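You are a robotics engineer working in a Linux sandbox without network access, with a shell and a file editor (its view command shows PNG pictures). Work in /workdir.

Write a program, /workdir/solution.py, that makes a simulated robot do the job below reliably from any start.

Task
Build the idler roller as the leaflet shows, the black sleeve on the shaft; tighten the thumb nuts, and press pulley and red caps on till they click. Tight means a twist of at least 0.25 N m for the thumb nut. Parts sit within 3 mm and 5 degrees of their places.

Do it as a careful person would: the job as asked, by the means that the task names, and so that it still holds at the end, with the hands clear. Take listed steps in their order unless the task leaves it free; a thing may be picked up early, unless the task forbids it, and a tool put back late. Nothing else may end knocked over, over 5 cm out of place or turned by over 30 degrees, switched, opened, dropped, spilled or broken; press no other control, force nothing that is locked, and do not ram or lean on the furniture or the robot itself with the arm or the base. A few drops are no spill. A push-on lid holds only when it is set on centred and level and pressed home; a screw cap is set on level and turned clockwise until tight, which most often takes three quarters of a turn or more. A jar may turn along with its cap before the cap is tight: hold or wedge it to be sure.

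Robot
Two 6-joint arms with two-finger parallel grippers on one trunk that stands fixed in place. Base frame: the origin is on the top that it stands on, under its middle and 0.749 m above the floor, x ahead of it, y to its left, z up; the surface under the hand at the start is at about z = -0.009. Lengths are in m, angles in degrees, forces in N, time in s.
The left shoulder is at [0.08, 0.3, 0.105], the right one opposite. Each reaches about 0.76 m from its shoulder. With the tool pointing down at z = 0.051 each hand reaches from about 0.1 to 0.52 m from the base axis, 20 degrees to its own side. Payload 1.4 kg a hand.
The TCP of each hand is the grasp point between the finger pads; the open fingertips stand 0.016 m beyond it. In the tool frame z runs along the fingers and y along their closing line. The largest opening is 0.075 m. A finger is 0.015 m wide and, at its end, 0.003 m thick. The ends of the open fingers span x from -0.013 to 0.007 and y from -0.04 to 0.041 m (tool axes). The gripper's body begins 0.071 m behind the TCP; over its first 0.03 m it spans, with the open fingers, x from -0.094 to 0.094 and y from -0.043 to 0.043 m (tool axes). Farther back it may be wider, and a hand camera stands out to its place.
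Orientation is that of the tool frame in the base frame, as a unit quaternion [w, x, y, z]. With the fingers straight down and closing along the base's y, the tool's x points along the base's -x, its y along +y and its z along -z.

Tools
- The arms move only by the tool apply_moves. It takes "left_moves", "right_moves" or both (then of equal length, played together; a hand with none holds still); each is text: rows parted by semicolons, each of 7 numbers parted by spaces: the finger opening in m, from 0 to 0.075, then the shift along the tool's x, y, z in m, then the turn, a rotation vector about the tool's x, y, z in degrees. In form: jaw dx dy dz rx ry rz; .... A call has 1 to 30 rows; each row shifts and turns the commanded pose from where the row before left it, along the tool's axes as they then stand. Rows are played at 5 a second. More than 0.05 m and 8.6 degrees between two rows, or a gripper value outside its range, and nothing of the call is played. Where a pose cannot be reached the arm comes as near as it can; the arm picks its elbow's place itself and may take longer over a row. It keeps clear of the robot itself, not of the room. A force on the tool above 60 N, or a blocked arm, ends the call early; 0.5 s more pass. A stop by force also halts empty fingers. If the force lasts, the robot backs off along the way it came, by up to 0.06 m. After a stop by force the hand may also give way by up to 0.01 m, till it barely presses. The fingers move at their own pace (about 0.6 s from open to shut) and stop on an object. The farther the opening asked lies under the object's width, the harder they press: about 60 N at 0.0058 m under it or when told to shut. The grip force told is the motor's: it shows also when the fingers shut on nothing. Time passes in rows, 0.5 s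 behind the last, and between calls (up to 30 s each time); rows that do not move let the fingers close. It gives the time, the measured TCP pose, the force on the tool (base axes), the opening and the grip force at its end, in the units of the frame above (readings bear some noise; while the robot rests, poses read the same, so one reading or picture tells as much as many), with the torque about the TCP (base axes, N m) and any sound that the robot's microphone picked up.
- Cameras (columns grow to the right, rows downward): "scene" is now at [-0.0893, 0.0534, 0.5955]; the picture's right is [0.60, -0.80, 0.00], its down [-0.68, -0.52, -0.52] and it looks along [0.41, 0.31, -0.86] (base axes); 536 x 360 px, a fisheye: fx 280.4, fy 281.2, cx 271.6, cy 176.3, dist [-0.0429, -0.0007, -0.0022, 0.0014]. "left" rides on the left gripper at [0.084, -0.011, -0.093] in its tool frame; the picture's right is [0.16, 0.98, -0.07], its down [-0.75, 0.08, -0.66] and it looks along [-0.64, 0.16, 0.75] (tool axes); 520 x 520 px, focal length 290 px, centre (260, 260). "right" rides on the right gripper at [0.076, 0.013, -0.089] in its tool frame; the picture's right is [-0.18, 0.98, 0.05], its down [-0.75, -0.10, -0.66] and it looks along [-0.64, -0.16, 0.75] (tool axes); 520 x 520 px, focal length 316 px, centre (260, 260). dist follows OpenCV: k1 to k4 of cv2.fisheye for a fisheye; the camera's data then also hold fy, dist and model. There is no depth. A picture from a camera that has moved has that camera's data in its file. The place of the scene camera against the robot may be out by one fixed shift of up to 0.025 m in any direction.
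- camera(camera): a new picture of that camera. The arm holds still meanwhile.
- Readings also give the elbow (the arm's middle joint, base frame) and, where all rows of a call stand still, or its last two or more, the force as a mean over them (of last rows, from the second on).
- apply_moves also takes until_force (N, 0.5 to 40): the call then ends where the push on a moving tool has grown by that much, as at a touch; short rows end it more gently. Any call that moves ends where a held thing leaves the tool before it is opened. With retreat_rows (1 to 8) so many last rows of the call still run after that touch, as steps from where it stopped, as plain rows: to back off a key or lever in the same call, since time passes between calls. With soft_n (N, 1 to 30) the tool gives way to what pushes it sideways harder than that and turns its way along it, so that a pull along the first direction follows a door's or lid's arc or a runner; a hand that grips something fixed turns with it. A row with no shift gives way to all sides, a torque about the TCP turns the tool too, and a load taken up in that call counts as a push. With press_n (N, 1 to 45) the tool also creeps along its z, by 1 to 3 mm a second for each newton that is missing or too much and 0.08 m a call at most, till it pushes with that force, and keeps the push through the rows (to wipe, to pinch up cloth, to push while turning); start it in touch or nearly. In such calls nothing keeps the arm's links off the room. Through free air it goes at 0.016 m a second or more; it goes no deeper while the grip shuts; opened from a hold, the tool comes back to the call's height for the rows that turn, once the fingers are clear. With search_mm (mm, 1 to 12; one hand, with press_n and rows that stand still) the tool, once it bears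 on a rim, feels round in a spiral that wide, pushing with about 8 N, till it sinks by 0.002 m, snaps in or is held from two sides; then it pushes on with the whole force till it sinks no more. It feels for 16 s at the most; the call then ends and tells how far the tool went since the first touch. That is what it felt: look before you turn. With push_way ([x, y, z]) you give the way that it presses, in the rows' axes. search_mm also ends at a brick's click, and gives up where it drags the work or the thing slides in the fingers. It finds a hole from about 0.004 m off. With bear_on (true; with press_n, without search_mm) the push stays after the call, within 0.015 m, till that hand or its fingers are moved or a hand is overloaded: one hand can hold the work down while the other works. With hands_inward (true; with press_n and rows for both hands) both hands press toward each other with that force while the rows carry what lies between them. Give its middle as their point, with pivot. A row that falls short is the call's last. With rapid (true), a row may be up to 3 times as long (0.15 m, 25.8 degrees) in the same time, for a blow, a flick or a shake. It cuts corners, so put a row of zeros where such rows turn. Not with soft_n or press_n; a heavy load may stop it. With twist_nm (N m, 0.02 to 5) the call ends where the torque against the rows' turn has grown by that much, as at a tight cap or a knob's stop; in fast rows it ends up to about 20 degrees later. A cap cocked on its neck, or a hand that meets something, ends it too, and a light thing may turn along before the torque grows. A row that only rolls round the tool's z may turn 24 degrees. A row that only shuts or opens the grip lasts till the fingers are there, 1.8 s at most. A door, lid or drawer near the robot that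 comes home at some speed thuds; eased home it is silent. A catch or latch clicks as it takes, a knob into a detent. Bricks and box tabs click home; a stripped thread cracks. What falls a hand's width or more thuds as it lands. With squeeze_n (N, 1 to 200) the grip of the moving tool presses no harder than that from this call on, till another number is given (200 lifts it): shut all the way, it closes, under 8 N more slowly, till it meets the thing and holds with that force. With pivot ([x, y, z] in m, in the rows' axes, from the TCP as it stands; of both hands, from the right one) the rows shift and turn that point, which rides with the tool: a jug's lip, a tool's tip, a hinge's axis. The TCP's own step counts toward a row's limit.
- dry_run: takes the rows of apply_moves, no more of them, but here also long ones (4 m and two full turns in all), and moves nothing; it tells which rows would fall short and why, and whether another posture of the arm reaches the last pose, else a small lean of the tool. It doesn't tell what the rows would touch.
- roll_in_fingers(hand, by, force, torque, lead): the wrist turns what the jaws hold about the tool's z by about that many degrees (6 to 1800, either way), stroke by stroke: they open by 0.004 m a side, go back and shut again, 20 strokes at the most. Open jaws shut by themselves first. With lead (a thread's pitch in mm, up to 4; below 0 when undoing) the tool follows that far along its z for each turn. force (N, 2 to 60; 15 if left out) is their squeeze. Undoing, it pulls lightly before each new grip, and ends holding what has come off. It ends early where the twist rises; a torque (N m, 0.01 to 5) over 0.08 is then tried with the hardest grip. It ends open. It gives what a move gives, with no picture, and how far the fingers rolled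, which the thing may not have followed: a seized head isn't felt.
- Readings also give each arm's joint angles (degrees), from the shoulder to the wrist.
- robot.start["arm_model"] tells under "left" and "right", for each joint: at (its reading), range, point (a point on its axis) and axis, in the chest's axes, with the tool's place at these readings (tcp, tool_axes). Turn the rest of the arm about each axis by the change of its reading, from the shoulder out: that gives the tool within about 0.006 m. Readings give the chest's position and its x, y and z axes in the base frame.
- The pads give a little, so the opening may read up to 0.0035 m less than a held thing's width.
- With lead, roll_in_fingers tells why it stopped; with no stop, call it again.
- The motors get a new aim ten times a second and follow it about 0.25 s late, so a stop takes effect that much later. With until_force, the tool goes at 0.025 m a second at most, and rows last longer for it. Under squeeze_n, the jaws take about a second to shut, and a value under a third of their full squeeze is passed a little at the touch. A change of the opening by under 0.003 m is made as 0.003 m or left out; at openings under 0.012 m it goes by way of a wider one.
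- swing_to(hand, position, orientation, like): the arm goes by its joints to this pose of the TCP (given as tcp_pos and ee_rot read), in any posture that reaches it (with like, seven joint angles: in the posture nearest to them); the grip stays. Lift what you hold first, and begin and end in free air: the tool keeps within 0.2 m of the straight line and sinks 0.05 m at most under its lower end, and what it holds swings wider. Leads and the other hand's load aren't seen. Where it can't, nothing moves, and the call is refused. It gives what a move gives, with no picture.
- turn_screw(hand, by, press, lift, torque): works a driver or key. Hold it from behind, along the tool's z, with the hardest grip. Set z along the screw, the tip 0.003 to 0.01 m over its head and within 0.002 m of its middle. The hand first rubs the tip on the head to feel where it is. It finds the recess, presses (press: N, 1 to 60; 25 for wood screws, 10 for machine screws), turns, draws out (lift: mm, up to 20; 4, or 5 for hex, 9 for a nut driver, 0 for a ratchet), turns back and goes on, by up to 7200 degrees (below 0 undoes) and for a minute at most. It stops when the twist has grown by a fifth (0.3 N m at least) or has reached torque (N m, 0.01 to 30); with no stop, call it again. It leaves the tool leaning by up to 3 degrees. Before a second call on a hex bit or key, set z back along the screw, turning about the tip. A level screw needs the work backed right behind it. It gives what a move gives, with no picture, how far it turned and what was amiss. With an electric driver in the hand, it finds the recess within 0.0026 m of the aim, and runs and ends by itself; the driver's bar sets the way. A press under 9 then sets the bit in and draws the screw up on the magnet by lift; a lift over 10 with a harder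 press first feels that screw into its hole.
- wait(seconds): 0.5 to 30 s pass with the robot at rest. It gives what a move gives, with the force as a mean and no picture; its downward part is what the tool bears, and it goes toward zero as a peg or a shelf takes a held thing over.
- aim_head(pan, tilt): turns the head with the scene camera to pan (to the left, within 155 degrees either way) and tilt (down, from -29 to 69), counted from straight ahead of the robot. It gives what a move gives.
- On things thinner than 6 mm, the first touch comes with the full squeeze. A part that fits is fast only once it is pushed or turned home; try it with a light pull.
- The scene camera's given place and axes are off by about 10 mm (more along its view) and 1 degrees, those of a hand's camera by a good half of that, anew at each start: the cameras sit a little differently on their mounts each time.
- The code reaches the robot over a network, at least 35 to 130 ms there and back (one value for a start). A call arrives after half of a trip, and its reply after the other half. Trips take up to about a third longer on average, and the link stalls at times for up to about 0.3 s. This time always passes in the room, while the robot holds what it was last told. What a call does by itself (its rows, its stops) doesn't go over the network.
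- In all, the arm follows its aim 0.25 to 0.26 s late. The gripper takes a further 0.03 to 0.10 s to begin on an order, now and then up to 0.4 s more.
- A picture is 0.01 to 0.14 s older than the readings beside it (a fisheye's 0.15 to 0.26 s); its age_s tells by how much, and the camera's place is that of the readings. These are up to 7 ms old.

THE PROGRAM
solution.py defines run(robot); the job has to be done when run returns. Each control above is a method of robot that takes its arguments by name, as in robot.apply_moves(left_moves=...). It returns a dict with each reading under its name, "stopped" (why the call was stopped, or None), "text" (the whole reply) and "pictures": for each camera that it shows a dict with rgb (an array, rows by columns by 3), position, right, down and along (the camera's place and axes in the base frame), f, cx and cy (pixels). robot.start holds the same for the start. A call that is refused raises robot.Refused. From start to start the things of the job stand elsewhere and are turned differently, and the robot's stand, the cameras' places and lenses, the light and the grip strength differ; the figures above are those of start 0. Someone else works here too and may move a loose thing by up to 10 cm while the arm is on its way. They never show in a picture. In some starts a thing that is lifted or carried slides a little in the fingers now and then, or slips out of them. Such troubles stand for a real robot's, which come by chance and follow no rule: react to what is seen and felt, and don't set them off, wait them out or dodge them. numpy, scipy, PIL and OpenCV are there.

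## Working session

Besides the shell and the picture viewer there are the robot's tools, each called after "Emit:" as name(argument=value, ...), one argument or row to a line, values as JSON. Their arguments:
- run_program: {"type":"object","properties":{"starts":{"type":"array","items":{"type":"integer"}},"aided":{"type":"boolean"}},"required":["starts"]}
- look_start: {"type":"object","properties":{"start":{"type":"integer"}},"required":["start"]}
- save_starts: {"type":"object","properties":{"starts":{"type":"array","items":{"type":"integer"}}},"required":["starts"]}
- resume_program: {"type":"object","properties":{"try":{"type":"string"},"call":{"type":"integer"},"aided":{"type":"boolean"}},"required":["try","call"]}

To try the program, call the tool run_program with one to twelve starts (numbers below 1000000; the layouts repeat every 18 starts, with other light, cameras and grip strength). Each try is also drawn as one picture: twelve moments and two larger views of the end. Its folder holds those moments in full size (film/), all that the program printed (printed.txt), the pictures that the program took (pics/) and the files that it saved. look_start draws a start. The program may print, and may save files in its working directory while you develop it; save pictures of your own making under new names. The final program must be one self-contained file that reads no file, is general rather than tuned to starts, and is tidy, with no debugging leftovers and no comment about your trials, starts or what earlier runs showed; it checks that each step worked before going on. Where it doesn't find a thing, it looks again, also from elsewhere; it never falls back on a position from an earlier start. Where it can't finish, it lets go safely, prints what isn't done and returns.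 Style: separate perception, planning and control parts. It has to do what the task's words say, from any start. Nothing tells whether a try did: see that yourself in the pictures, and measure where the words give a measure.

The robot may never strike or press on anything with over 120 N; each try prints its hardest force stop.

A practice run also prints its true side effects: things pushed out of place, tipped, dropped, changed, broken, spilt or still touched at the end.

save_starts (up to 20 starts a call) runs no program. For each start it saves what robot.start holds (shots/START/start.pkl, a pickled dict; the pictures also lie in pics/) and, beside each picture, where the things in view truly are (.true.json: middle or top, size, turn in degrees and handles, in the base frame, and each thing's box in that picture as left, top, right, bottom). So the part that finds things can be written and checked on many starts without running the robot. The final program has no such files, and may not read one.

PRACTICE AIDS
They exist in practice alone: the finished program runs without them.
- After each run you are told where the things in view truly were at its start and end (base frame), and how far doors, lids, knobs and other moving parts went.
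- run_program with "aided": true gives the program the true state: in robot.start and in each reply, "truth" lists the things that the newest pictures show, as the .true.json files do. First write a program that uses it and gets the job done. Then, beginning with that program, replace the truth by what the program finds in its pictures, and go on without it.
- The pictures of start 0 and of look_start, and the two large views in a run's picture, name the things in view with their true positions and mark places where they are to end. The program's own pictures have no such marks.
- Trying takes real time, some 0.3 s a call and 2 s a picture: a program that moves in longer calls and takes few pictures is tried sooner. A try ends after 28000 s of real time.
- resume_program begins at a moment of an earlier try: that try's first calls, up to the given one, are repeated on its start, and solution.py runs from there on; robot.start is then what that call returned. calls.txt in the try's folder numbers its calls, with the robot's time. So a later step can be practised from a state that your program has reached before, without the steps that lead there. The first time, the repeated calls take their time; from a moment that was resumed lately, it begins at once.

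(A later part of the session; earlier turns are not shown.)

```bash
cd /workdir && cat src/g_*.py src/h_*.py
```

```text
# ======================================================================================
# Control
# ======================================================================================

READING_SIGNS = {"left": (-1, 1, 1, 1, 1, 1), "right": (1, 1, 1, 1, -1, -1)}
FRICTION = np.array([0.38, 0.25, 0.95, 0.75, 0.8, 0.8])
BACKLASH = np.array([0.2, 0.04, 0.01, 0.05, 0.14, 0.15])
SHOULDER = np.eye(6)[1]
SCATTER = np.array([0.13, 0.19, 0.22, 0.19, 0.13, 0.19])   # of where a joint comes to rest


class Arm:
    """One arm, steered joint by joint: each aim leads its joint by what friction holds it back."""

    def __init__(self, link, side, belief):
        self.link, self.side, self.belief = link, side, belief
        self.held = {}                  # thing -> its fit in the tool frame
        self.slack = np.zeros(6)        # where each joint stands in its backlash, from -1 to 1
        self.friction = FRICTION
        self.bias = np.zeros(6)         # what a joint trails more going forward, and less going back
        self.motors = self.motor_angles(link.robot.start)
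        self.read(link.robot.start)
        self.opening = self.width
        self.lose_aim()

    @property
    def joints(self):
        return self.motors - BACKLASH * self.slack

    @property
    def tool(self):
        return self.belief.tool(self.side, self.joints)

    def trail(self, joints, way):
        return self.friction + way * self.bias + weight_torques(self.side, joints) * [0, 0.11, 0, 0, 0, 0]

    def motor_angles(self, reply):
        """The joint readings, made finer with the tool's reading."""
        angles = np.array(reply[f"{self.side}_joint angles"])[[0, 1, 3, 4, 5, 6]]
        angles = (angles - [0, 0, 90, 90, 90, 0]) * READING_SIGNS[self.side]
        told = pose(np.array(reply[f"{self.side}_tcp_pos"]) * 1000,
                    Rotation.from_quat(np.roll(reply[f"{self.side}_ee_rot"], -1)).as_matrix())
        slopes = jacobian(self.side, angles, told[:3, 3])
        weighted = slopes.T @ np.linalg.inv(spread(0.1, 0.06))
        return angles + np.linalg.solve(weighted @ slopes + np.eye(6) / 0.03**2,
                                        weighted @ difference(told, forward(self.side, angles)))

    def read(self, reply, path=()):
        """Takes in the readings after a move along about this path."""
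        motors = self.motor_angles(reply)
        steps = np.diff([self.joints, *(path if len(path) > 1 else [self.joints])], axis=0)
        shares = (abs(steps) + 1e-6) / (abs(steps) + 1e-6).sum(0)
        steps = steps + (motors - self.motors - steps.sum(0)) * shares
        for step in steps:
            self.slack = np.clip(self.slack + step / BACKLASH, -1, 1)
        self.belief.arm_moved(self.side, abs(steps).sum(0))
        self.motors = motors
        self.width = reply[f"{self.side}_gripper_width"] * 1000
        self.moment = np.array(reply[f"{self.side}_moment"])

    def lose_aim(self):
        """After a call that moved the aim by itself, it is only known to be near the arm."""
        self.aim, self.aim_known = self.motors, False

    def renew_aim(self):
        """In free air: sets the aim to a known pose."""
        if not self.aim_known:
            aim = np.clip(self.aim, JOINT_LOW + 2, JOINT_HIGH - 2)
            tool = forward(self.side, aim)
            turn_of_tool = np.roll(Rotation.from_matrix(tool[:3, :3]).as_quat(), 1)
            self.link.call("swing_to", {self: ()}, hand=self.side, position=(tool[:3, 3] / 1000).tolist(),
                           orientation=turn_of_tool.tolist())
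            self.aim, self.aim_known = aim, True

    def rows_to(self, aim):
        aim = np.clip(aim, JOINT_LOW, JOINT_HIGH)
        step = inv(forward(self.side, self.aim)) @ forward(self.side, aim)
        if norm(step[:3, 3]) > 48 or norm(rotvec(step)) > 8.4 or abs(aim - self.aim).max() > 15:
            return self.rows_to((self.aim + aim) / 2) + self.rows_to(aim)
        self.aim = aim
        return [" ".join(f"{value:.6f}" for value in (self.opening / 1000, *step[:3, 3] / 1000, *rotvec(step)))]

    def aims_along(self, path):
        at, lead, aims = self.joints, self.aim - self.joints, []
        for joints in path:
            moving, way = abs(joints - at) > 0.08, np.sign(joints - at)
            lead = np.where(moving, way * (self.trail(joints, way) + BACKLASH), lead)
            at = np.where(moving, joints, at)
            aims.append(at + lead)
        return aims

    def play(self, aims, path=(), rest=2, **options):
        self.link.play({self: aims}, rest, {self: path}, **options)

    def follow(self, path, rest=2):
        self.play(self.aims_along(path), path, rest)

    def glide(self, tool, step=10.0):
        """Moves the hand on a straight line."""
        self.follow([self.belief.joints(self.side, each) for each in line(self.tool, tool, step)])

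    def sink(self, depth):
        """Lowers the hand by the shoulder alone, so that the other joints add no scatter."""
        step = SHOULDER * depth / -jacobian(self.side, self.joints, self.tool[:3, 3])[2, 1]
        self.follow(joint_path([self.joints, self.joints + step], 0.1 if depth > 0 else 0.4))

    def raised(self, frame, height):
        """The pose from which a carried pose sinks by this height to the frame."""
        shoulder = link_frames(self.side, self.joints + self.belief.values[self.side, "offsets"])[1]
        axis, pivot = shoulder[:3, 1], shoulder[:3, 3]
        return turned(frame, axis * np.degrees(height / np.cross(axis, frame[:3, 3] - pivot)[2]), pivot)

    def lead_for(self, force):
        """How far the aims have to lead the joints for the hand to give this force."""
        return push_torques(self.side, self.joints, self.tool[:3, 3], force) / STIFFNESS

    def set_jaws(self, opening, **options):
        rows = 2 + int(abs(opening - self.width) / 25)
        self.opening = float(np.clip(opening, 0, WIDE_OPEN))
        self.play([self.aim], rest=rows, **options)

    def misfit(self, goal, tolerances, carried):
        """The error of a pose that the hand carries, and the joints' effect on it, in tolerances."""
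        frame = self.tool @ carried
        weights = np.kron(np.eye(2), goal[:3, :3].T) / np.array(tolerances)[:, None]
        true_joints = self.joints + self.belief.joint_errors(self.side, self.joints)
        return weights @ difference(goal, frame), weights @ jacobian(self.side, true_joints, frame[:3, 3])

    def settle(self, goal, tolerances, carried=np.eye(4), tries=8):
        """Nudges as few joints as will do, till the carried pose is at the goal (tolerances in its axes)."""
        for _ in range(tries):
            error, slopes = self.misfit(goal, tolerances, carried)
            if norm(error) < 1:
                return True
            self.nudge(best_nudge(error, slopes), free=True)
        return norm(self.misfit(goal, tolerances, carried)[0]) < 1

    def nudge(self, step, free=False):
        way, before = np.sign(step), self.motors
        trail, ahead = self.trail(self.joints, way), way * (self.aim - self.motors)
        lead = np.maximum(trail, (trail + 2 * ahead) / 3)
        self.play([np.where(way == 0, self.aim, self.joints + step + way * (lead + BACKLASH))])
        went = way * (self.motors - before) > 0.05
        trailing = np.clip(way * (self.aim - self.motors) - trail, -0.4, 0.4)
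        if free:
            self.friction = np.clip(self.friction + 0.06 * went * trailing, 0.75 * FRICTION, 1.35 * FRICTION)
            self.bias = np.clip(self.bias + 0.2 * went * trailing * way, -0.6, 0.6)


def best_nudge(error, slopes):
    """The joint steps that leave the least error to be expected, as each moved joint adds its scatter."""
    options = []
    for chosen in list(itertools.product((0, 1), repeat=6))[1:]:
        used = slopes * chosen
        step = np.linalg.solve(used.T @ used + 0.02 * np.eye(6), used.T @ error)
        left = error - used @ step
        options.append((left @ left + 0.02 * step @ step + 0.4 * np.sum((used * SCATTER)**2), step))
    useful = [option for option in options if norm(error - slopes @ option[1]) < max(0.8, 0.5 * norm(error))]
    return min(useful or options, key=lambda option: option[0])[1]


class Push:
    """A hand that stands in touch, and pushes from there as the aims lead its joints."""

    def __init__(self, arm, point, way):
        self.arm, self.tool, self.point, self.way = arm, arm.tool, point, way

    def aim(self, force, aside=0, shift=0):
        """The aim for a force along the way and another aside, with the hand shifted from where it began."""
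        belief, side, force = self.arm.belief, self.arm.side, self.way * force + aside
        joints = belief.joints(side, shifted(self.tool, shift))
        torques = push_torques(side, joints + belief.joint_errors(side, joints), self.point + shift, force)
        friction = SHOULDER * self.arm.trail(joints, 0) * np.clip(-force[2] / 2.5, -1, 1)
        return joints + torques * (1 / STIFFNESS + SAG) + friction


class Link:
    """The way to the robot: it plays the arms' aims, keeps their readings fresh and counts the clicks heard."""

    def __init__(self, robot, belief):
        self.robot, self.clicks = robot, 0
        self.arms = {side: Arm(self, side, belief) for side in SIDES}

    def call(self, name, paths, **arguments):
        """Makes a call that moves some arms along about these paths."""
        try:
            reply = getattr(self.robot, name)(**arguments)
            problem = reply["stopped"] or ("out of reach" in reply["text"] and "a pose was out of reach")
        except self.robot.Refused as refusal:
            reply, problem = self.robot.wait(seconds=0.5), str(refusal)
        self.clicks += bool(re.search("heard:.*(snap|click)", reply["text"]))
        for arm in self.arms.values():
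            arm.read(reply, () if problem else paths.get(arm, ()))
        if problem:
            for arm in paths:
                arm.lose_aim()
            raise Trouble(problem)

    def play(self, aims, rest=2, paths={}, **options):
        """Plays the aims of one arm or both, then rests for some rows."""
        rows = {arm: [row for aim in aims[arm] for row in arm.rows_to(aim)] for arm in aims}
        count = max(map(len, rows.values())) + rest
        for arm in rows:
            rows[arm] += arm.rows_to(arm.aim) * (count - len(rows[arm]))
        for first in range(0, count, 30):
            moves = {f"{arm.side}_moves": ";".join(rows[arm][first:first + 30]) for arm in rows}
            self.call("apply_moves", {arm: paths.get(arm, ())[first:first + 30] for arm in rows}, **moves, **options)

    def ramp(self, aims, rows=4):
        self.play({arm: np.linspace(arm.aim, aim, rows + 1)[1:] for arm, aim in aims.items()})

    def relax(self, *arms):
        """Takes the push off hands that stand in touch."""
        self.play({arm: [arm.motors] for arm in arms}, rest=0)

    def wriggle(self, pushes, force, offsets, done):
        """Keeps pushing while the first hand feels its way from offset to offset, till something is done."""
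        feeler, drag = pushes[0], 1.2

        def short_of(offset):
            left = feeler.tool[:3, 3] + offset - feeler.arm.tool[:3, 3]
            return left - feeler.way * (left @ feeler.way)

        if not done():
            self.ramp({push.arm: push.aim(force) for push in pushes})
        for offset in offsets:
            if done():
                return True
            way = unit(short_of(offset))
            self.ramp({feeler.arm: feeler.aim(force, way * drag, offset)}, rows=3)
            drag = np.clip(drag + 0.2 * short_of(offset) @ way, 0.5, 4)
        return done()

    def press(self, pushes, travel):
        """Pushes ever harder till a click is heard, the first hand giving chase by some travel; then eases off."""
        clicks, shifts = self.clicks, [push.way * travel * (push is pushes[0]) for push in pushes]
        for force in range(4, HARDEST_PUSH + 1, 6):
            self.ramp({push.arm: push.aim(force, shift=shift) for push, shift in zip(pushes, shifts)})
            if self.clicks > clicks:
                break
        self.ramp({push.arm: push.aim(0) for push in pushes}, rows=10)


# ======================================================================================
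# The job: getting to know the bench
# ======================================================================================

BLUE_TRAY, GREY_TRAY = (SHELL, SHAFT, SLEEVE, PULLEY), (CAP, NUT, RED_CAP)
CRADLES = {SHAFT: 4.0, SLEEVE: 7.2}     # how far above its tray's floor a part lies


class Bench:
    """The two arms with their cameras, and what they have found."""

    def __init__(self, robot):
        self.robot, self.belief = robot, Belief()
        self.link, self.eyes = Link(robot, self.belief), Eyes(robot, self.belief)
        self.arms, self.bed = self.link.arms, self.belief.bed
        self.planner = Planner(self.belief, self.arms)
        self.leaflet, self.trays = None, []
        self.last_poses = {}    # kind -> where a part of it was known to be before it got lost

    def nearest_arms(self, point):
        return sorted(self.arms.values(), key=lambda arm: norm(arm_base(arm.side) - point))

    def park(self, arm):
        goal = self.planner.parking(arm.side)
        if abs(goal - arm.joints).max() > 5:
            arm.renew_aim()
            arm.follow(self.planner.route(arm, goal), rest=0)

    def travel(self, arm, tool, opening=None, alone=True):
        if alone:
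            self.park(self.arms[OPPOSITE[arm.side]])
        arm.renew_aim()
        arm.bias = np.zeros(6)
        arm.opening = arm.opening if opening is None else opening
        arm.follow(self.planner.route(arm, self.belief.joints(arm.side, tool)))

    def picture_of(self, point, distance, yaw, pitch=15, arms=None):
        """A picture of a point, and the arm that took it: the best placed one, if any can."""
        for arm in arms or self.nearest_arms(point):
            tool = self.planner.view(arm.side, self.eyes.mounts[arm.side], point, distance, yaw, pitch)
            if tool is not None:
                self.travel(arm, tool, WIDE_OPEN)
                return self.eyes.picture(arm), arm
        return None, None

    def prepare(self):
        self.belief.things, self.trays = [], []
        for arm in self.arms.values():
            self.calibrate_camera(arm)
            arm.follow(joint_path([arm.joints, np.r_[arm.joints[0], PARKED[1:]]]), rest=0)
        self.find_bed()
        for arm in self.nearest_arms(self.bed.middle):
            self.calibrate_arm(arm)
        for kinds, way in ((GREY_TRAY, 1), (BLUE_TRAY, -1)):
            self.last_poses.update(dict.fromkeys(kinds, self.bed.pose @ pose(X * 300 * way) @ ALONG_X))
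            self.survey(kinds, tidy=True)
            self.measure_tray(kinds)

    def calibrate_camera(self, arm):
        arm.renew_aim()
        shots = []
        for opening in (WIDE_OPEN, 15, 45):
            arm.set_jaws(opening)
            shots.append((self.eyes.finger_picture(arm), round(arm.width, 1)))
        self.eyes.mounts[arm.side], self.eyes.whites[arm.side], support = fit_mount(arm.side, shots)
        return support

    def find_bed(self):
        """Finds the bed, and the leaflet that stands behind it, with the head camera."""
        def beds_in(picture):
            return detect(picture, BED, self.belief.table, BED.rests, lambda point: norm(point[:2]) < 620, height_doubt=0.3)

        for pan in (0, 35, -35, 15, -15):
            self.robot.aim_head(pan=pan, tilt=55)
            beds = beds_in(head_picture(self.eyes.shot("scene")))
            if beds:
                break
        else:
            raise Trouble("the bed is not to be seen")
        frame = beds[0].pose
        frame = pose((*frame[:2, 3], self.belief.table), rot(Z * (bearing(frame[:, 0]) % 180 - 180)))
        self.belief.put(self.bed, frame, spread((25, 25, 40), 3))
        self.belief.lay(self.bed, frame, 0.05, spread(0, 0.02))
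        self.robot.aim_head(pan=float(bearing(apply(frame, Y * 250))), tilt=45)
        _, leaflet = find_leaflet(head_picture(self.eyes.shot("scene")), frame)
        self.leaflet = inv(frame) @ leaflet
        self.furnish()

    def furnish(self):
        """Tells the planner of the leaflet, the wall behind it and the trays, which were measured from the bed."""
        half, depth, height = LEAFLET_SIZE
        card = Shape([Prism([(-depth - 5, 0), (depth, 0), (0, height + 10)], -half - 5, half + 5, ALONG_X, spacing=50)])
        wall = Shape([Box(-1500, 1500, depth, depth + 200, -100, 1000)])
        origin = shifted(self.bed.pose, Z * -self.belief.table)
        self.planner.furniture = [(shape, origin @ place) for shape, place in [(card, self.leaflet), (wall, self.leaflet), *self.trays]]

    def spot_bed(self, picture, arm):
        """Whether the bed is found in a picture, though it may be well off where it was believed to be."""
        fits = detect(picture, BED, self.belief.table, BED.rests, lambda point: norm(point - self.bed.middle) < 160, height_doubt=20)
        return any(self.eyes.follow(picture, arm, self.bed, BED.nearest(fit.pose, self.bed.pose)) for fit in fits[:1])

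    def calibrate_arm(self, arm):
        """Looks at the bed from several sides, which shows how the arm's readings are off."""
        seen = False
        for distance, yaw, pitch in ((300, 0, 30), (250, 50, 15), (200, 0, 5), (250, -50, 15), (230, 0, 40)):
            picture, _ = self.picture_of(self.bed.middle, distance, yaw, pitch, [arm])
            if picture and seen:
                self.eyes.follow(picture, arm, self.bed)
            elif picture:
                seen = self.spot_bed(picture, arm)
        if not seen:
            raise Trouble(f"the {arm.side} camera does not find the bed")
        self.furnish()

    def check_bed(self):
        """Makes sure of where the bed stands."""
        for yaw in (0, 40, -40, 80, -80):
            picture, arm = self.picture_of(self.bed.middle, 290, yaw)
            if picture and self.eyes.follow(picture, arm, self.bed):
                return
            self.belief.shake(self.bed, 30, 8)
            if picture and self.spot_bed(picture, arm):
                return
        raise Trouble("the bed is not to be seen")

    def survey(self, kinds, tidy=False):
        """Looks over the bench, outward from where they were last, till all parts of these kinds are found.

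        Tidy parts lie in their trays the usual way up; others may lie anyhow.
        """
        around, known = self.last_poses[kinds[0]][:3, 3] * [1, 1, 0], list(self.belief.things)
        spots = np.array([(x, y, self.belief.table) for x in range(40, 760, 25) for y in range(-800, 801, 25)])
        spots = spots[norm(spots - around) < 380]
        for shape, frame in self.planner.fixed_solids()[:None if tidy else 2]:
            spots = spots[shape.distance(apply(inv(frame), spots + Z * 5)) > 10]
        unseen = np.ones(len(spots))
        for attempt in range(14):
            found = [thing.middle for thing in self.belief.things if thing not in known]
            missing = [kind for kind in kinds if len(self.belief.all(kind)) < kind.count]
            if not missing:
                return
            chance = unseen * np.exp(-norm(spots - np.mean([around, *found], 0))**2 / (2 * 100**2))
            near = cdist(spots, spots) < 85
            index = np.argmax(near @ chance)
            unseen[near[index]] *= 0.6
            picture, arm = self.picture_of(spots[index], 230, (0, 30, -30)[attempt % 3])
            if picture:
                self.take_stock(picture, arm, missing, tidy)
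                unseen[picture.frames(spots, 40) & picture.shows(spots) & (norm(spots - picture.eye) < 280)] *= 0.3

    def measure_tray(self, kinds):
        if not self.belief.loose(kinds):
            raise Trouble("no parts are to be seen")
        pictures = []
        for yaw in (35, -35):
            parts = np.array([thing.middle for thing in self.belief.loose(kinds)])
            picture, arm = self.picture_of(parts.mean(0), 300, yaw)
            if picture:
                self.take_stock(picture, arm, ())
                pictures.append(picture)
        frame, size = find_tray(pictures, parts, self.belief.table)
        self.trays.append((tray_shape(*size), inv(self.bed.pose) @ frame))
        self.furnish()

    def take_stock(self, picture, arm, kinds, tidy=False):
        """Corrects the known things in the picture, and adds new ones of these kinds."""
        for thing in self.belief.loose((BED, *PARTS)):
            if picture.frames(thing.middle) and norm(thing.middle - picture.eye) < 380:
                self.review(picture, arm, thing)
        for kind in kinds:
            floor = self.belief.table + TRAY_FLOOR + tidy * CRADLES.get(kind, 0)
            for fit in detect(picture, kind, floor, kind.rests[:kind.usual if tidy else None],
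                              lambda point: norm(point - picture.eye) < 380, self.planner.fixed_solids()[:1]):
                on_blue = picture.colour("blue")[surroundings(picture, kind.shape, fit.pose)].mean() > 0.7
                if (len(self.belief.all(kind)) < kind.count and (on_blue or not tidy or kind not in CRADLES)
                        and not any(overlap(kind, fit.pose, other.kind, other.pose, 8 * tidy) for other in self.belief.things)):
                    # The pulley's faces look alike, but only the one that faced outward in the tray can go outward.
                    reversed_pulley = kind is PULLEY and fit.pose[:3, 2] @ self.last_poses[kind][:3, 2] < 0
                    frame = kind.reversed(fit.pose) if reversed_pulley else fit.pose
                    self.note(picture, arm, Thing(kind, frame), frame, floor if tidy else None)

    def review(self, picture, arm, thing):
        """Corrects a loose thing by a picture; returns whether it turned out to lie the other way round."""
        frame = self.eyes.other_way_round(picture, thing, self.eyes.follow(picture, arm, thing))
        if frame is not None:
            self.note(picture, arm, thing, frame)
        return frame is not None

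    def note(self, picture, arm, thing, frame, floor=None):
        self.belief.put(thing, frame)
        self.lay(thing, floor)
        self.eyes.follow(picture, arm, thing, frame)

    def lay(self, thing, floor=None):
        """Tells the belief that the thing lies in one of its rests, at this height or on whatever is under it."""
        kind, axis = thing.kind, thing.pose[:3, 2]
        height_doubt, tilt_doubt = 0.6, spread(0, 0.3)
        if floor is None:
            under = np.r_[thing.middle[:2], self.belief.table + TRAY_FLOOR / 2]
            in_tray = any(shape.distance(apply(inv(frame), [under])) < 0 for shape, frame in self.planner.fixed_solids())
            floor = self.belief.table + in_tray * (TRAY_FLOOR + CRADLES.get(kind, 0) / 2)
            height_doubt += in_tray * CRADLES.get(kind, 0) / 2
        if kind is not CAP and abs(axis[2]) < 0.7:
            resting = turned(thing.pose, swing(axis, unit(axis * [1, 1, 0])))
            tilt_doubt = spread(0, (0.3, 0.3, 0.3 if kind is SHELL and thing.pose[2, 1] > 0.9 else 60), resting)
            if kind is SHELL and thing.pose[2, 1] > 0.9:
                resting = turned(resting, swing(resting[:3, 1], Z))
        else:
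            up = thing.pose[:3, np.argmax(abs(thing.pose[2, :3]))]
            resting = turned(thing.pose, swing(up, Z * np.sign(up[2])))
        resting = shifted(resting, Z * (floor - apply(resting, kind.shape.points)[:, 2].min()))
        self.belief.lay(thing, resting, height_doubt, tilt_doubt)

    def forget(self, thing):
        self.last_poses[thing.kind] = thing.pose
        self.belief.things.remove(thing)
```

```bash
cd /workdir && cat src/i_*.py
```

```text
# ======================================================================================
# The job: taking things, putting them down and pushing them
# ======================================================================================

FINGERTIPS = np.array([1, 0, TIP])


def spiral(way, count=18):
    """Offsets that circle a way ever wider."""
    across = unit(np.cross(way, X if abs(way[2]) > 0.5 else Z))
    return [rot(way * 62 * k) @ across * (0.8 + 0.11 * k) for k in range(count)]


class Hands(Bench):
    """Takes things and brings them to a place on the bed, watching with the hand camera all the way."""

    def __init__(self, robot):
        super().__init__(robot)
        self.origins = {}   # held thing -> the pose from which it was taken

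    def look(self, arm, *things):
        """Takes a picture; returns which of the things, held or not, are missed in it."""
        picture = self.eyes.picture(arm)
        return [thing for thing in things
                if not (self.eyes.follow_held if thing in arm.held else self.eyes.follow)(picture, arm, thing)]

    def see(self, arm, *things):
        """Takes a picture that has to show these things; looks a little farther for those that it misses."""
        missed = self.look(arm, *things)
        for thing in missed:
            self.belief.shake(thing, 6, 4 if thing is self.bed else 12)
        for thing in missed and self.look(arm, *missed):
            if thing is not self.bed and thing not in arm.held:
                self.forget(thing)
            raise Trouble(f"the {thing.kind.name} is not where it was")

    def measure(self, arm, thing, shift, tilt, picture=None):
        """Whether a built-in thing is seen; if so its place, doubtful by this much in its own axes, is corrected."""
        place, picture = thing.place, picture or self.eyes.picture(arm)
        self.belief.shake(self.bed, 1, 0.5)
        if not self.eyes.follow(picture, arm, self.bed):
            return False
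        self.belief.tie(thing, place, spread(shift, tilt, thing.pose))
        slides = int(np.broadcast_to(shift, 3)[2] * 1.5)
        seen = self.eyes.follow(picture, arm, thing, *(thing.pose @ pose(Z * 1.5 * k) for k in range(-slides, slides + 1)))
        self.belief.mount(thing, inv(self.bed.pose) @ thing.pose if seen else place)
        return bool(seen)

    def confirm(self, arm, thing, place, most_shift=2.2, most_tilt=5.0):
        """Checks that a thing which was let go sits at its place; if not, it counts as loose again."""
        seen = None
        for yaw in (None, 30, -30):
            picture = None
            if yaw:
                picture, arm = self.picture_of(thing.middle, 190, yaw)
            self.belief.mount(thing, place)
            if arm and self.measure(arm, thing, 2, 6, picture):
                seen, (shift, tilt) = thing.place, gap(thing.place, place)
                if shift < most_shift and tilt < most_tilt:
                    return self.belief.mount(thing, place)
        self.belief.tie(thing, place if seen is None else seen, spread(1.5, 5))
        if seen is None:
            self.forget(thing)
        raise Trouble(f"the {thing.kind.name} does not sit at its place")

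    def grip(self, arm, thing, grasp, width):
        """Shuts the fingers; returns the thing's pose in the tool frame."""
        arm.set_jaws(0, squeeze_n=200)
        if not -4.5 < arm.width - width < 2:
            raise Trouble(f"the fingers missed the {thing.kind.name}")
        return pose((inv(arm.tool) @ thing.pose @ grasp)[:3, 3] * [1, 0, 1]) @ inv(grasp)

    def take(self, arm, thing, grasp, width):
        """Picks the thing up with the tool at this pose in the thing's frame."""
        def above(height):
            return shifted(thing.pose @ grasp, Z * height)

        heights = apply(thing.pose, thing.kind.shape.points)[:, 2] - apply(above(0), FINGERTIPS)[2]
        clear, last_bit = heights.max() + 5, 2.0 * (heights.min() > -1)
        self.travel(arm, above(LOOK_HEIGHT), min(WIDE_OPEN, width + 30))
        self.belief.shake(thing, 2, 3)
        if thing.kind in (SHAFT, SHELL) and self.review(self.eyes.picture(arm), arm, thing):
            raise Trouble(f"the {thing.kind.name} lies the other way round")
        self.see(arm, thing)
        arm.opening = width + GAP_TO_TAKE
        arm.glide(above(clear))
        self.see(arm, thing)
        arm.settle(above(clear), (3, 2, 4, 3, 3, 3))
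        arm.glide(above(last_bit))
        self.see(arm, thing)
        for height in (last_bit, last_bit + 1.5):
            if arm.settle(above(height), (1.3, 1.5, 1.3, 2, 2, 2), tries=4):
                break
        if gap(arm.tool, above(height))[0] > 4:
            raise Trouble(f"the fingers do not get round the {thing.kind.name}")
        if height:
            arm.sink(arm.tool[2, 3] - above(-last_bit)[2, 3])
        arm.held[thing] = Fit(self.grip(arm, thing, grasp, width), spread((1, 0.4, 0.8), (1.5, 2, 1.5)))
        self.origins[thing] = thing.pose
        self.lift(arm, 25)
        self.see(arm, thing)

    def lift(self, arm, height):
        """Raises the hand straight up, or by the shoulder where that is out of reach."""
        goal = shifted(arm.tool, Z * height)
        if joint_margin(self.belief.rough_joints(arm.side, goal)) > 0:
            arm.glide(goal)
        else:
            arm.sink(-height)

    def bring(self, arm, thing, errand):
        """Carries a held thing to an errand's first station; returns the turn of it that suits the hand best."""
        grasp = inv(arm.held[thing].pose)
        _, spin = self.planner.reach(arm.side, thing, errand, grasp, arm.width + GAP_TO_LEAVE)
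        if spin is None:
            raise Trouble(f"the {thing.kind.name} sits badly in the fingers")
        self.travel(arm, errand.stations[0] @ spin @ grasp)
        return spin

    def fetch(self, kind, places, sides=tuple(SIDES), wish=Errand.wish):
        """Gets a part into a hand that can hold it at all these places on the bed, and to the first of them.

        Returns the arm, the thing and the places, turned as the hand has the thing.
        """
        for _ in range(MOST_STOPOVERS + 2):
            self.survey([kind])
            things = self.belief.loose([kind])
            if not things:
                raise Trouble(f"no {kind.name} is to be seen")
            errand = Errand([self.bed.pose @ place for place in places], sides, wish)
            in_the_way = [thing for thing in things if gap(thing.pose, errand.stations[-1])[0] < 30]
            leg = self.planner.first_leg(in_the_way or things, errand)
            arm = self.arms[leg.side]
            self.take(arm, leg.thing, leg.grasp, leg.width)
            if not leg.stopover:
                return arm, leg.thing, places @ self.bring(arm, leg.thing, errand)
            self.set_down(arm, leg.thing, leg.stopover.stations[-1] @ self.bring(arm, leg.thing, leg.stopover))
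        raise Trouble(f"the {kind.name} does not come to lie as needed")

    def set_down(self, arm, thing, frame):
        """Lays a held thing down from a little above this pose."""
        self.look(arm, thing)
        arm.glide(shifted(frame, Z * 4) @ inv(arm.held[thing].pose))
        arm.settle(shifted(frame, Z * 3), (2, 2, 2, 3, 3, 3), arm.held[thing].pose, tries=3)
        arm.sink((arm.tool @ arm.held[thing].pose)[2, 3] - frame[2, 3] + 3)
        self.release(arm, GAP_TO_TAKE)
        self.lay(thing)
        self.lift(arm, LOOK_HEIGHT)
        self.see(arm, thing)

    def release(self, arm, gap_wanted=GAP_TO_LEAVE):
        self.link.relax(arm)
        for thing, grip in arm.held.items():
            self.belief.put(thing, arm.tool @ grip.pose)
            self.belief.constrain({**self.belief.hand_slopes(arm.side, arm.joints, thing.pose), thing: np.eye(6)},
                                  np.zeros(6), spread(2, 4))
        arm.held = {}
        arm.set_jaws(arm.width + gap_wanted + 1)

    def place_of(self, arm, carried):
        """Where on the bed a pose that the hand carries is."""
        return inv(self.bed.pose) @ arm.tool @ carried

    def align(self, arm, thing, place, tolerances, at=np.eye(4)):
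        """Brings the held thing to a place on the bed, as closely as the camera confirms.

        The tolerances hold at a pose in the held thing's frame.
        """
        for leeway in (1.2, 1.2, 1.2, 1.4, 1.6, 2, 3):
            self.see(arm, self.bed, thing)
            goal, carried = self.bed.pose @ place @ at, arm.held[thing].pose @ at
            if norm(arm.misfit(goal, tolerances, carried)[0]) < leeway:
                return
            arm.settle(goal, tolerances, carried, tries=6)
        raise Trouble(f"the {thing.kind.name} cannot be lined up")

    def hover(self, arm, thing, place, height, tolerances):
        """Lines the held thing up at the pose from which it sinks by this height to a place."""
        self.belief.shake(self.bed, 1, 0.5)
        self.see(arm, self.bed, thing)
        above = inv(self.bed.pose) @ arm.raised(self.bed.pose @ place, height)
        arm.glide(self.bed.pose @ shifted(above, Z * 2) @ inv(arm.held[thing].pose))
        self.align(arm, thing, above, tolerances)

    def lower(self, arm, carried, place, enough, offsets):
        """Whether a carried pose gets down to within enough of a place; where it lands short, it feels for the way in."""
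        def height():
            return self.place_of(arm, carried)[2, 3] - place[2, 3]

        arm.sink(height() + 2.5)
        push = Push(arm, (arm.tool @ carried)[:3, 3], -Z)
        return self.link.wriggle([push], 3, offsets, lambda: height() < enough)

    def touch(self, arm, thing, point, way, opening, doubt, others=None):
        """Puts the fingertips just before a point of a built-in thing; returns their pose in the tool frame."""
        tool = self.planner.pushing(arm.side, apply(thing.pose, point), way, opening, others)
        if tool is None:
            raise Trouble(f"the {arm.side} hand cannot get at the {thing.kind.name}")
        tips = inv(tool) @ pose(apply(thing.pose, point) - way * GAP_TO_PUSH, self.bed.pose[:3, :3])
        tool = inv(thing.pose) @ tool
        self.travel(arm, shifted(thing.pose @ tool, Z * 5 - 20 * way), opening, alone=False)
        for shift in (-8 * way, 0):
            self.measure(arm, thing, doubt, 0.05)
            arm.glide(shifted(thing.pose @ tool, shift))
        if not self.measure(arm, thing, np.minimum(doubt, 2), 0.05):
            raise Trouble(f"the {thing.kind.name} is not seen at its place")
        arm.settle(shifted(thing.pose @ tool @ tips, way * 2), (1.3, 1.2, 1.2, 2, 2, 2), tips)
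        return tips

    def free_hands(self):
        """Gets both hands clear of the work; what one still holds goes back to where it was taken."""
        for arm in self.arms.values():
            for thing, grip in arm.held.items():
                thing.pose = arm.tool @ grip.pose
            arm.set_jaws(arm.opening)
            if arm.held and arm.width < 3:
                self.forget(arm.held.popitem()[0])
            if not arm.held and arm.width > arm.opening + 3:
                self.release(arm)
            if arm.tool[2, 3] < self.belief.table + 100:
                self.lift(arm, self.belief.table + 110 - arm.tool[2, 3])
        for arm in self.arms.values():
            for thing, grip in list(arm.held.items()):
                try:
                    self.travel(arm, shifted(self.origins[thing], Z * 25) @ inv(grip.pose))
                finally:
                    self.set_down(arm, thing, self.origins[thing])
```

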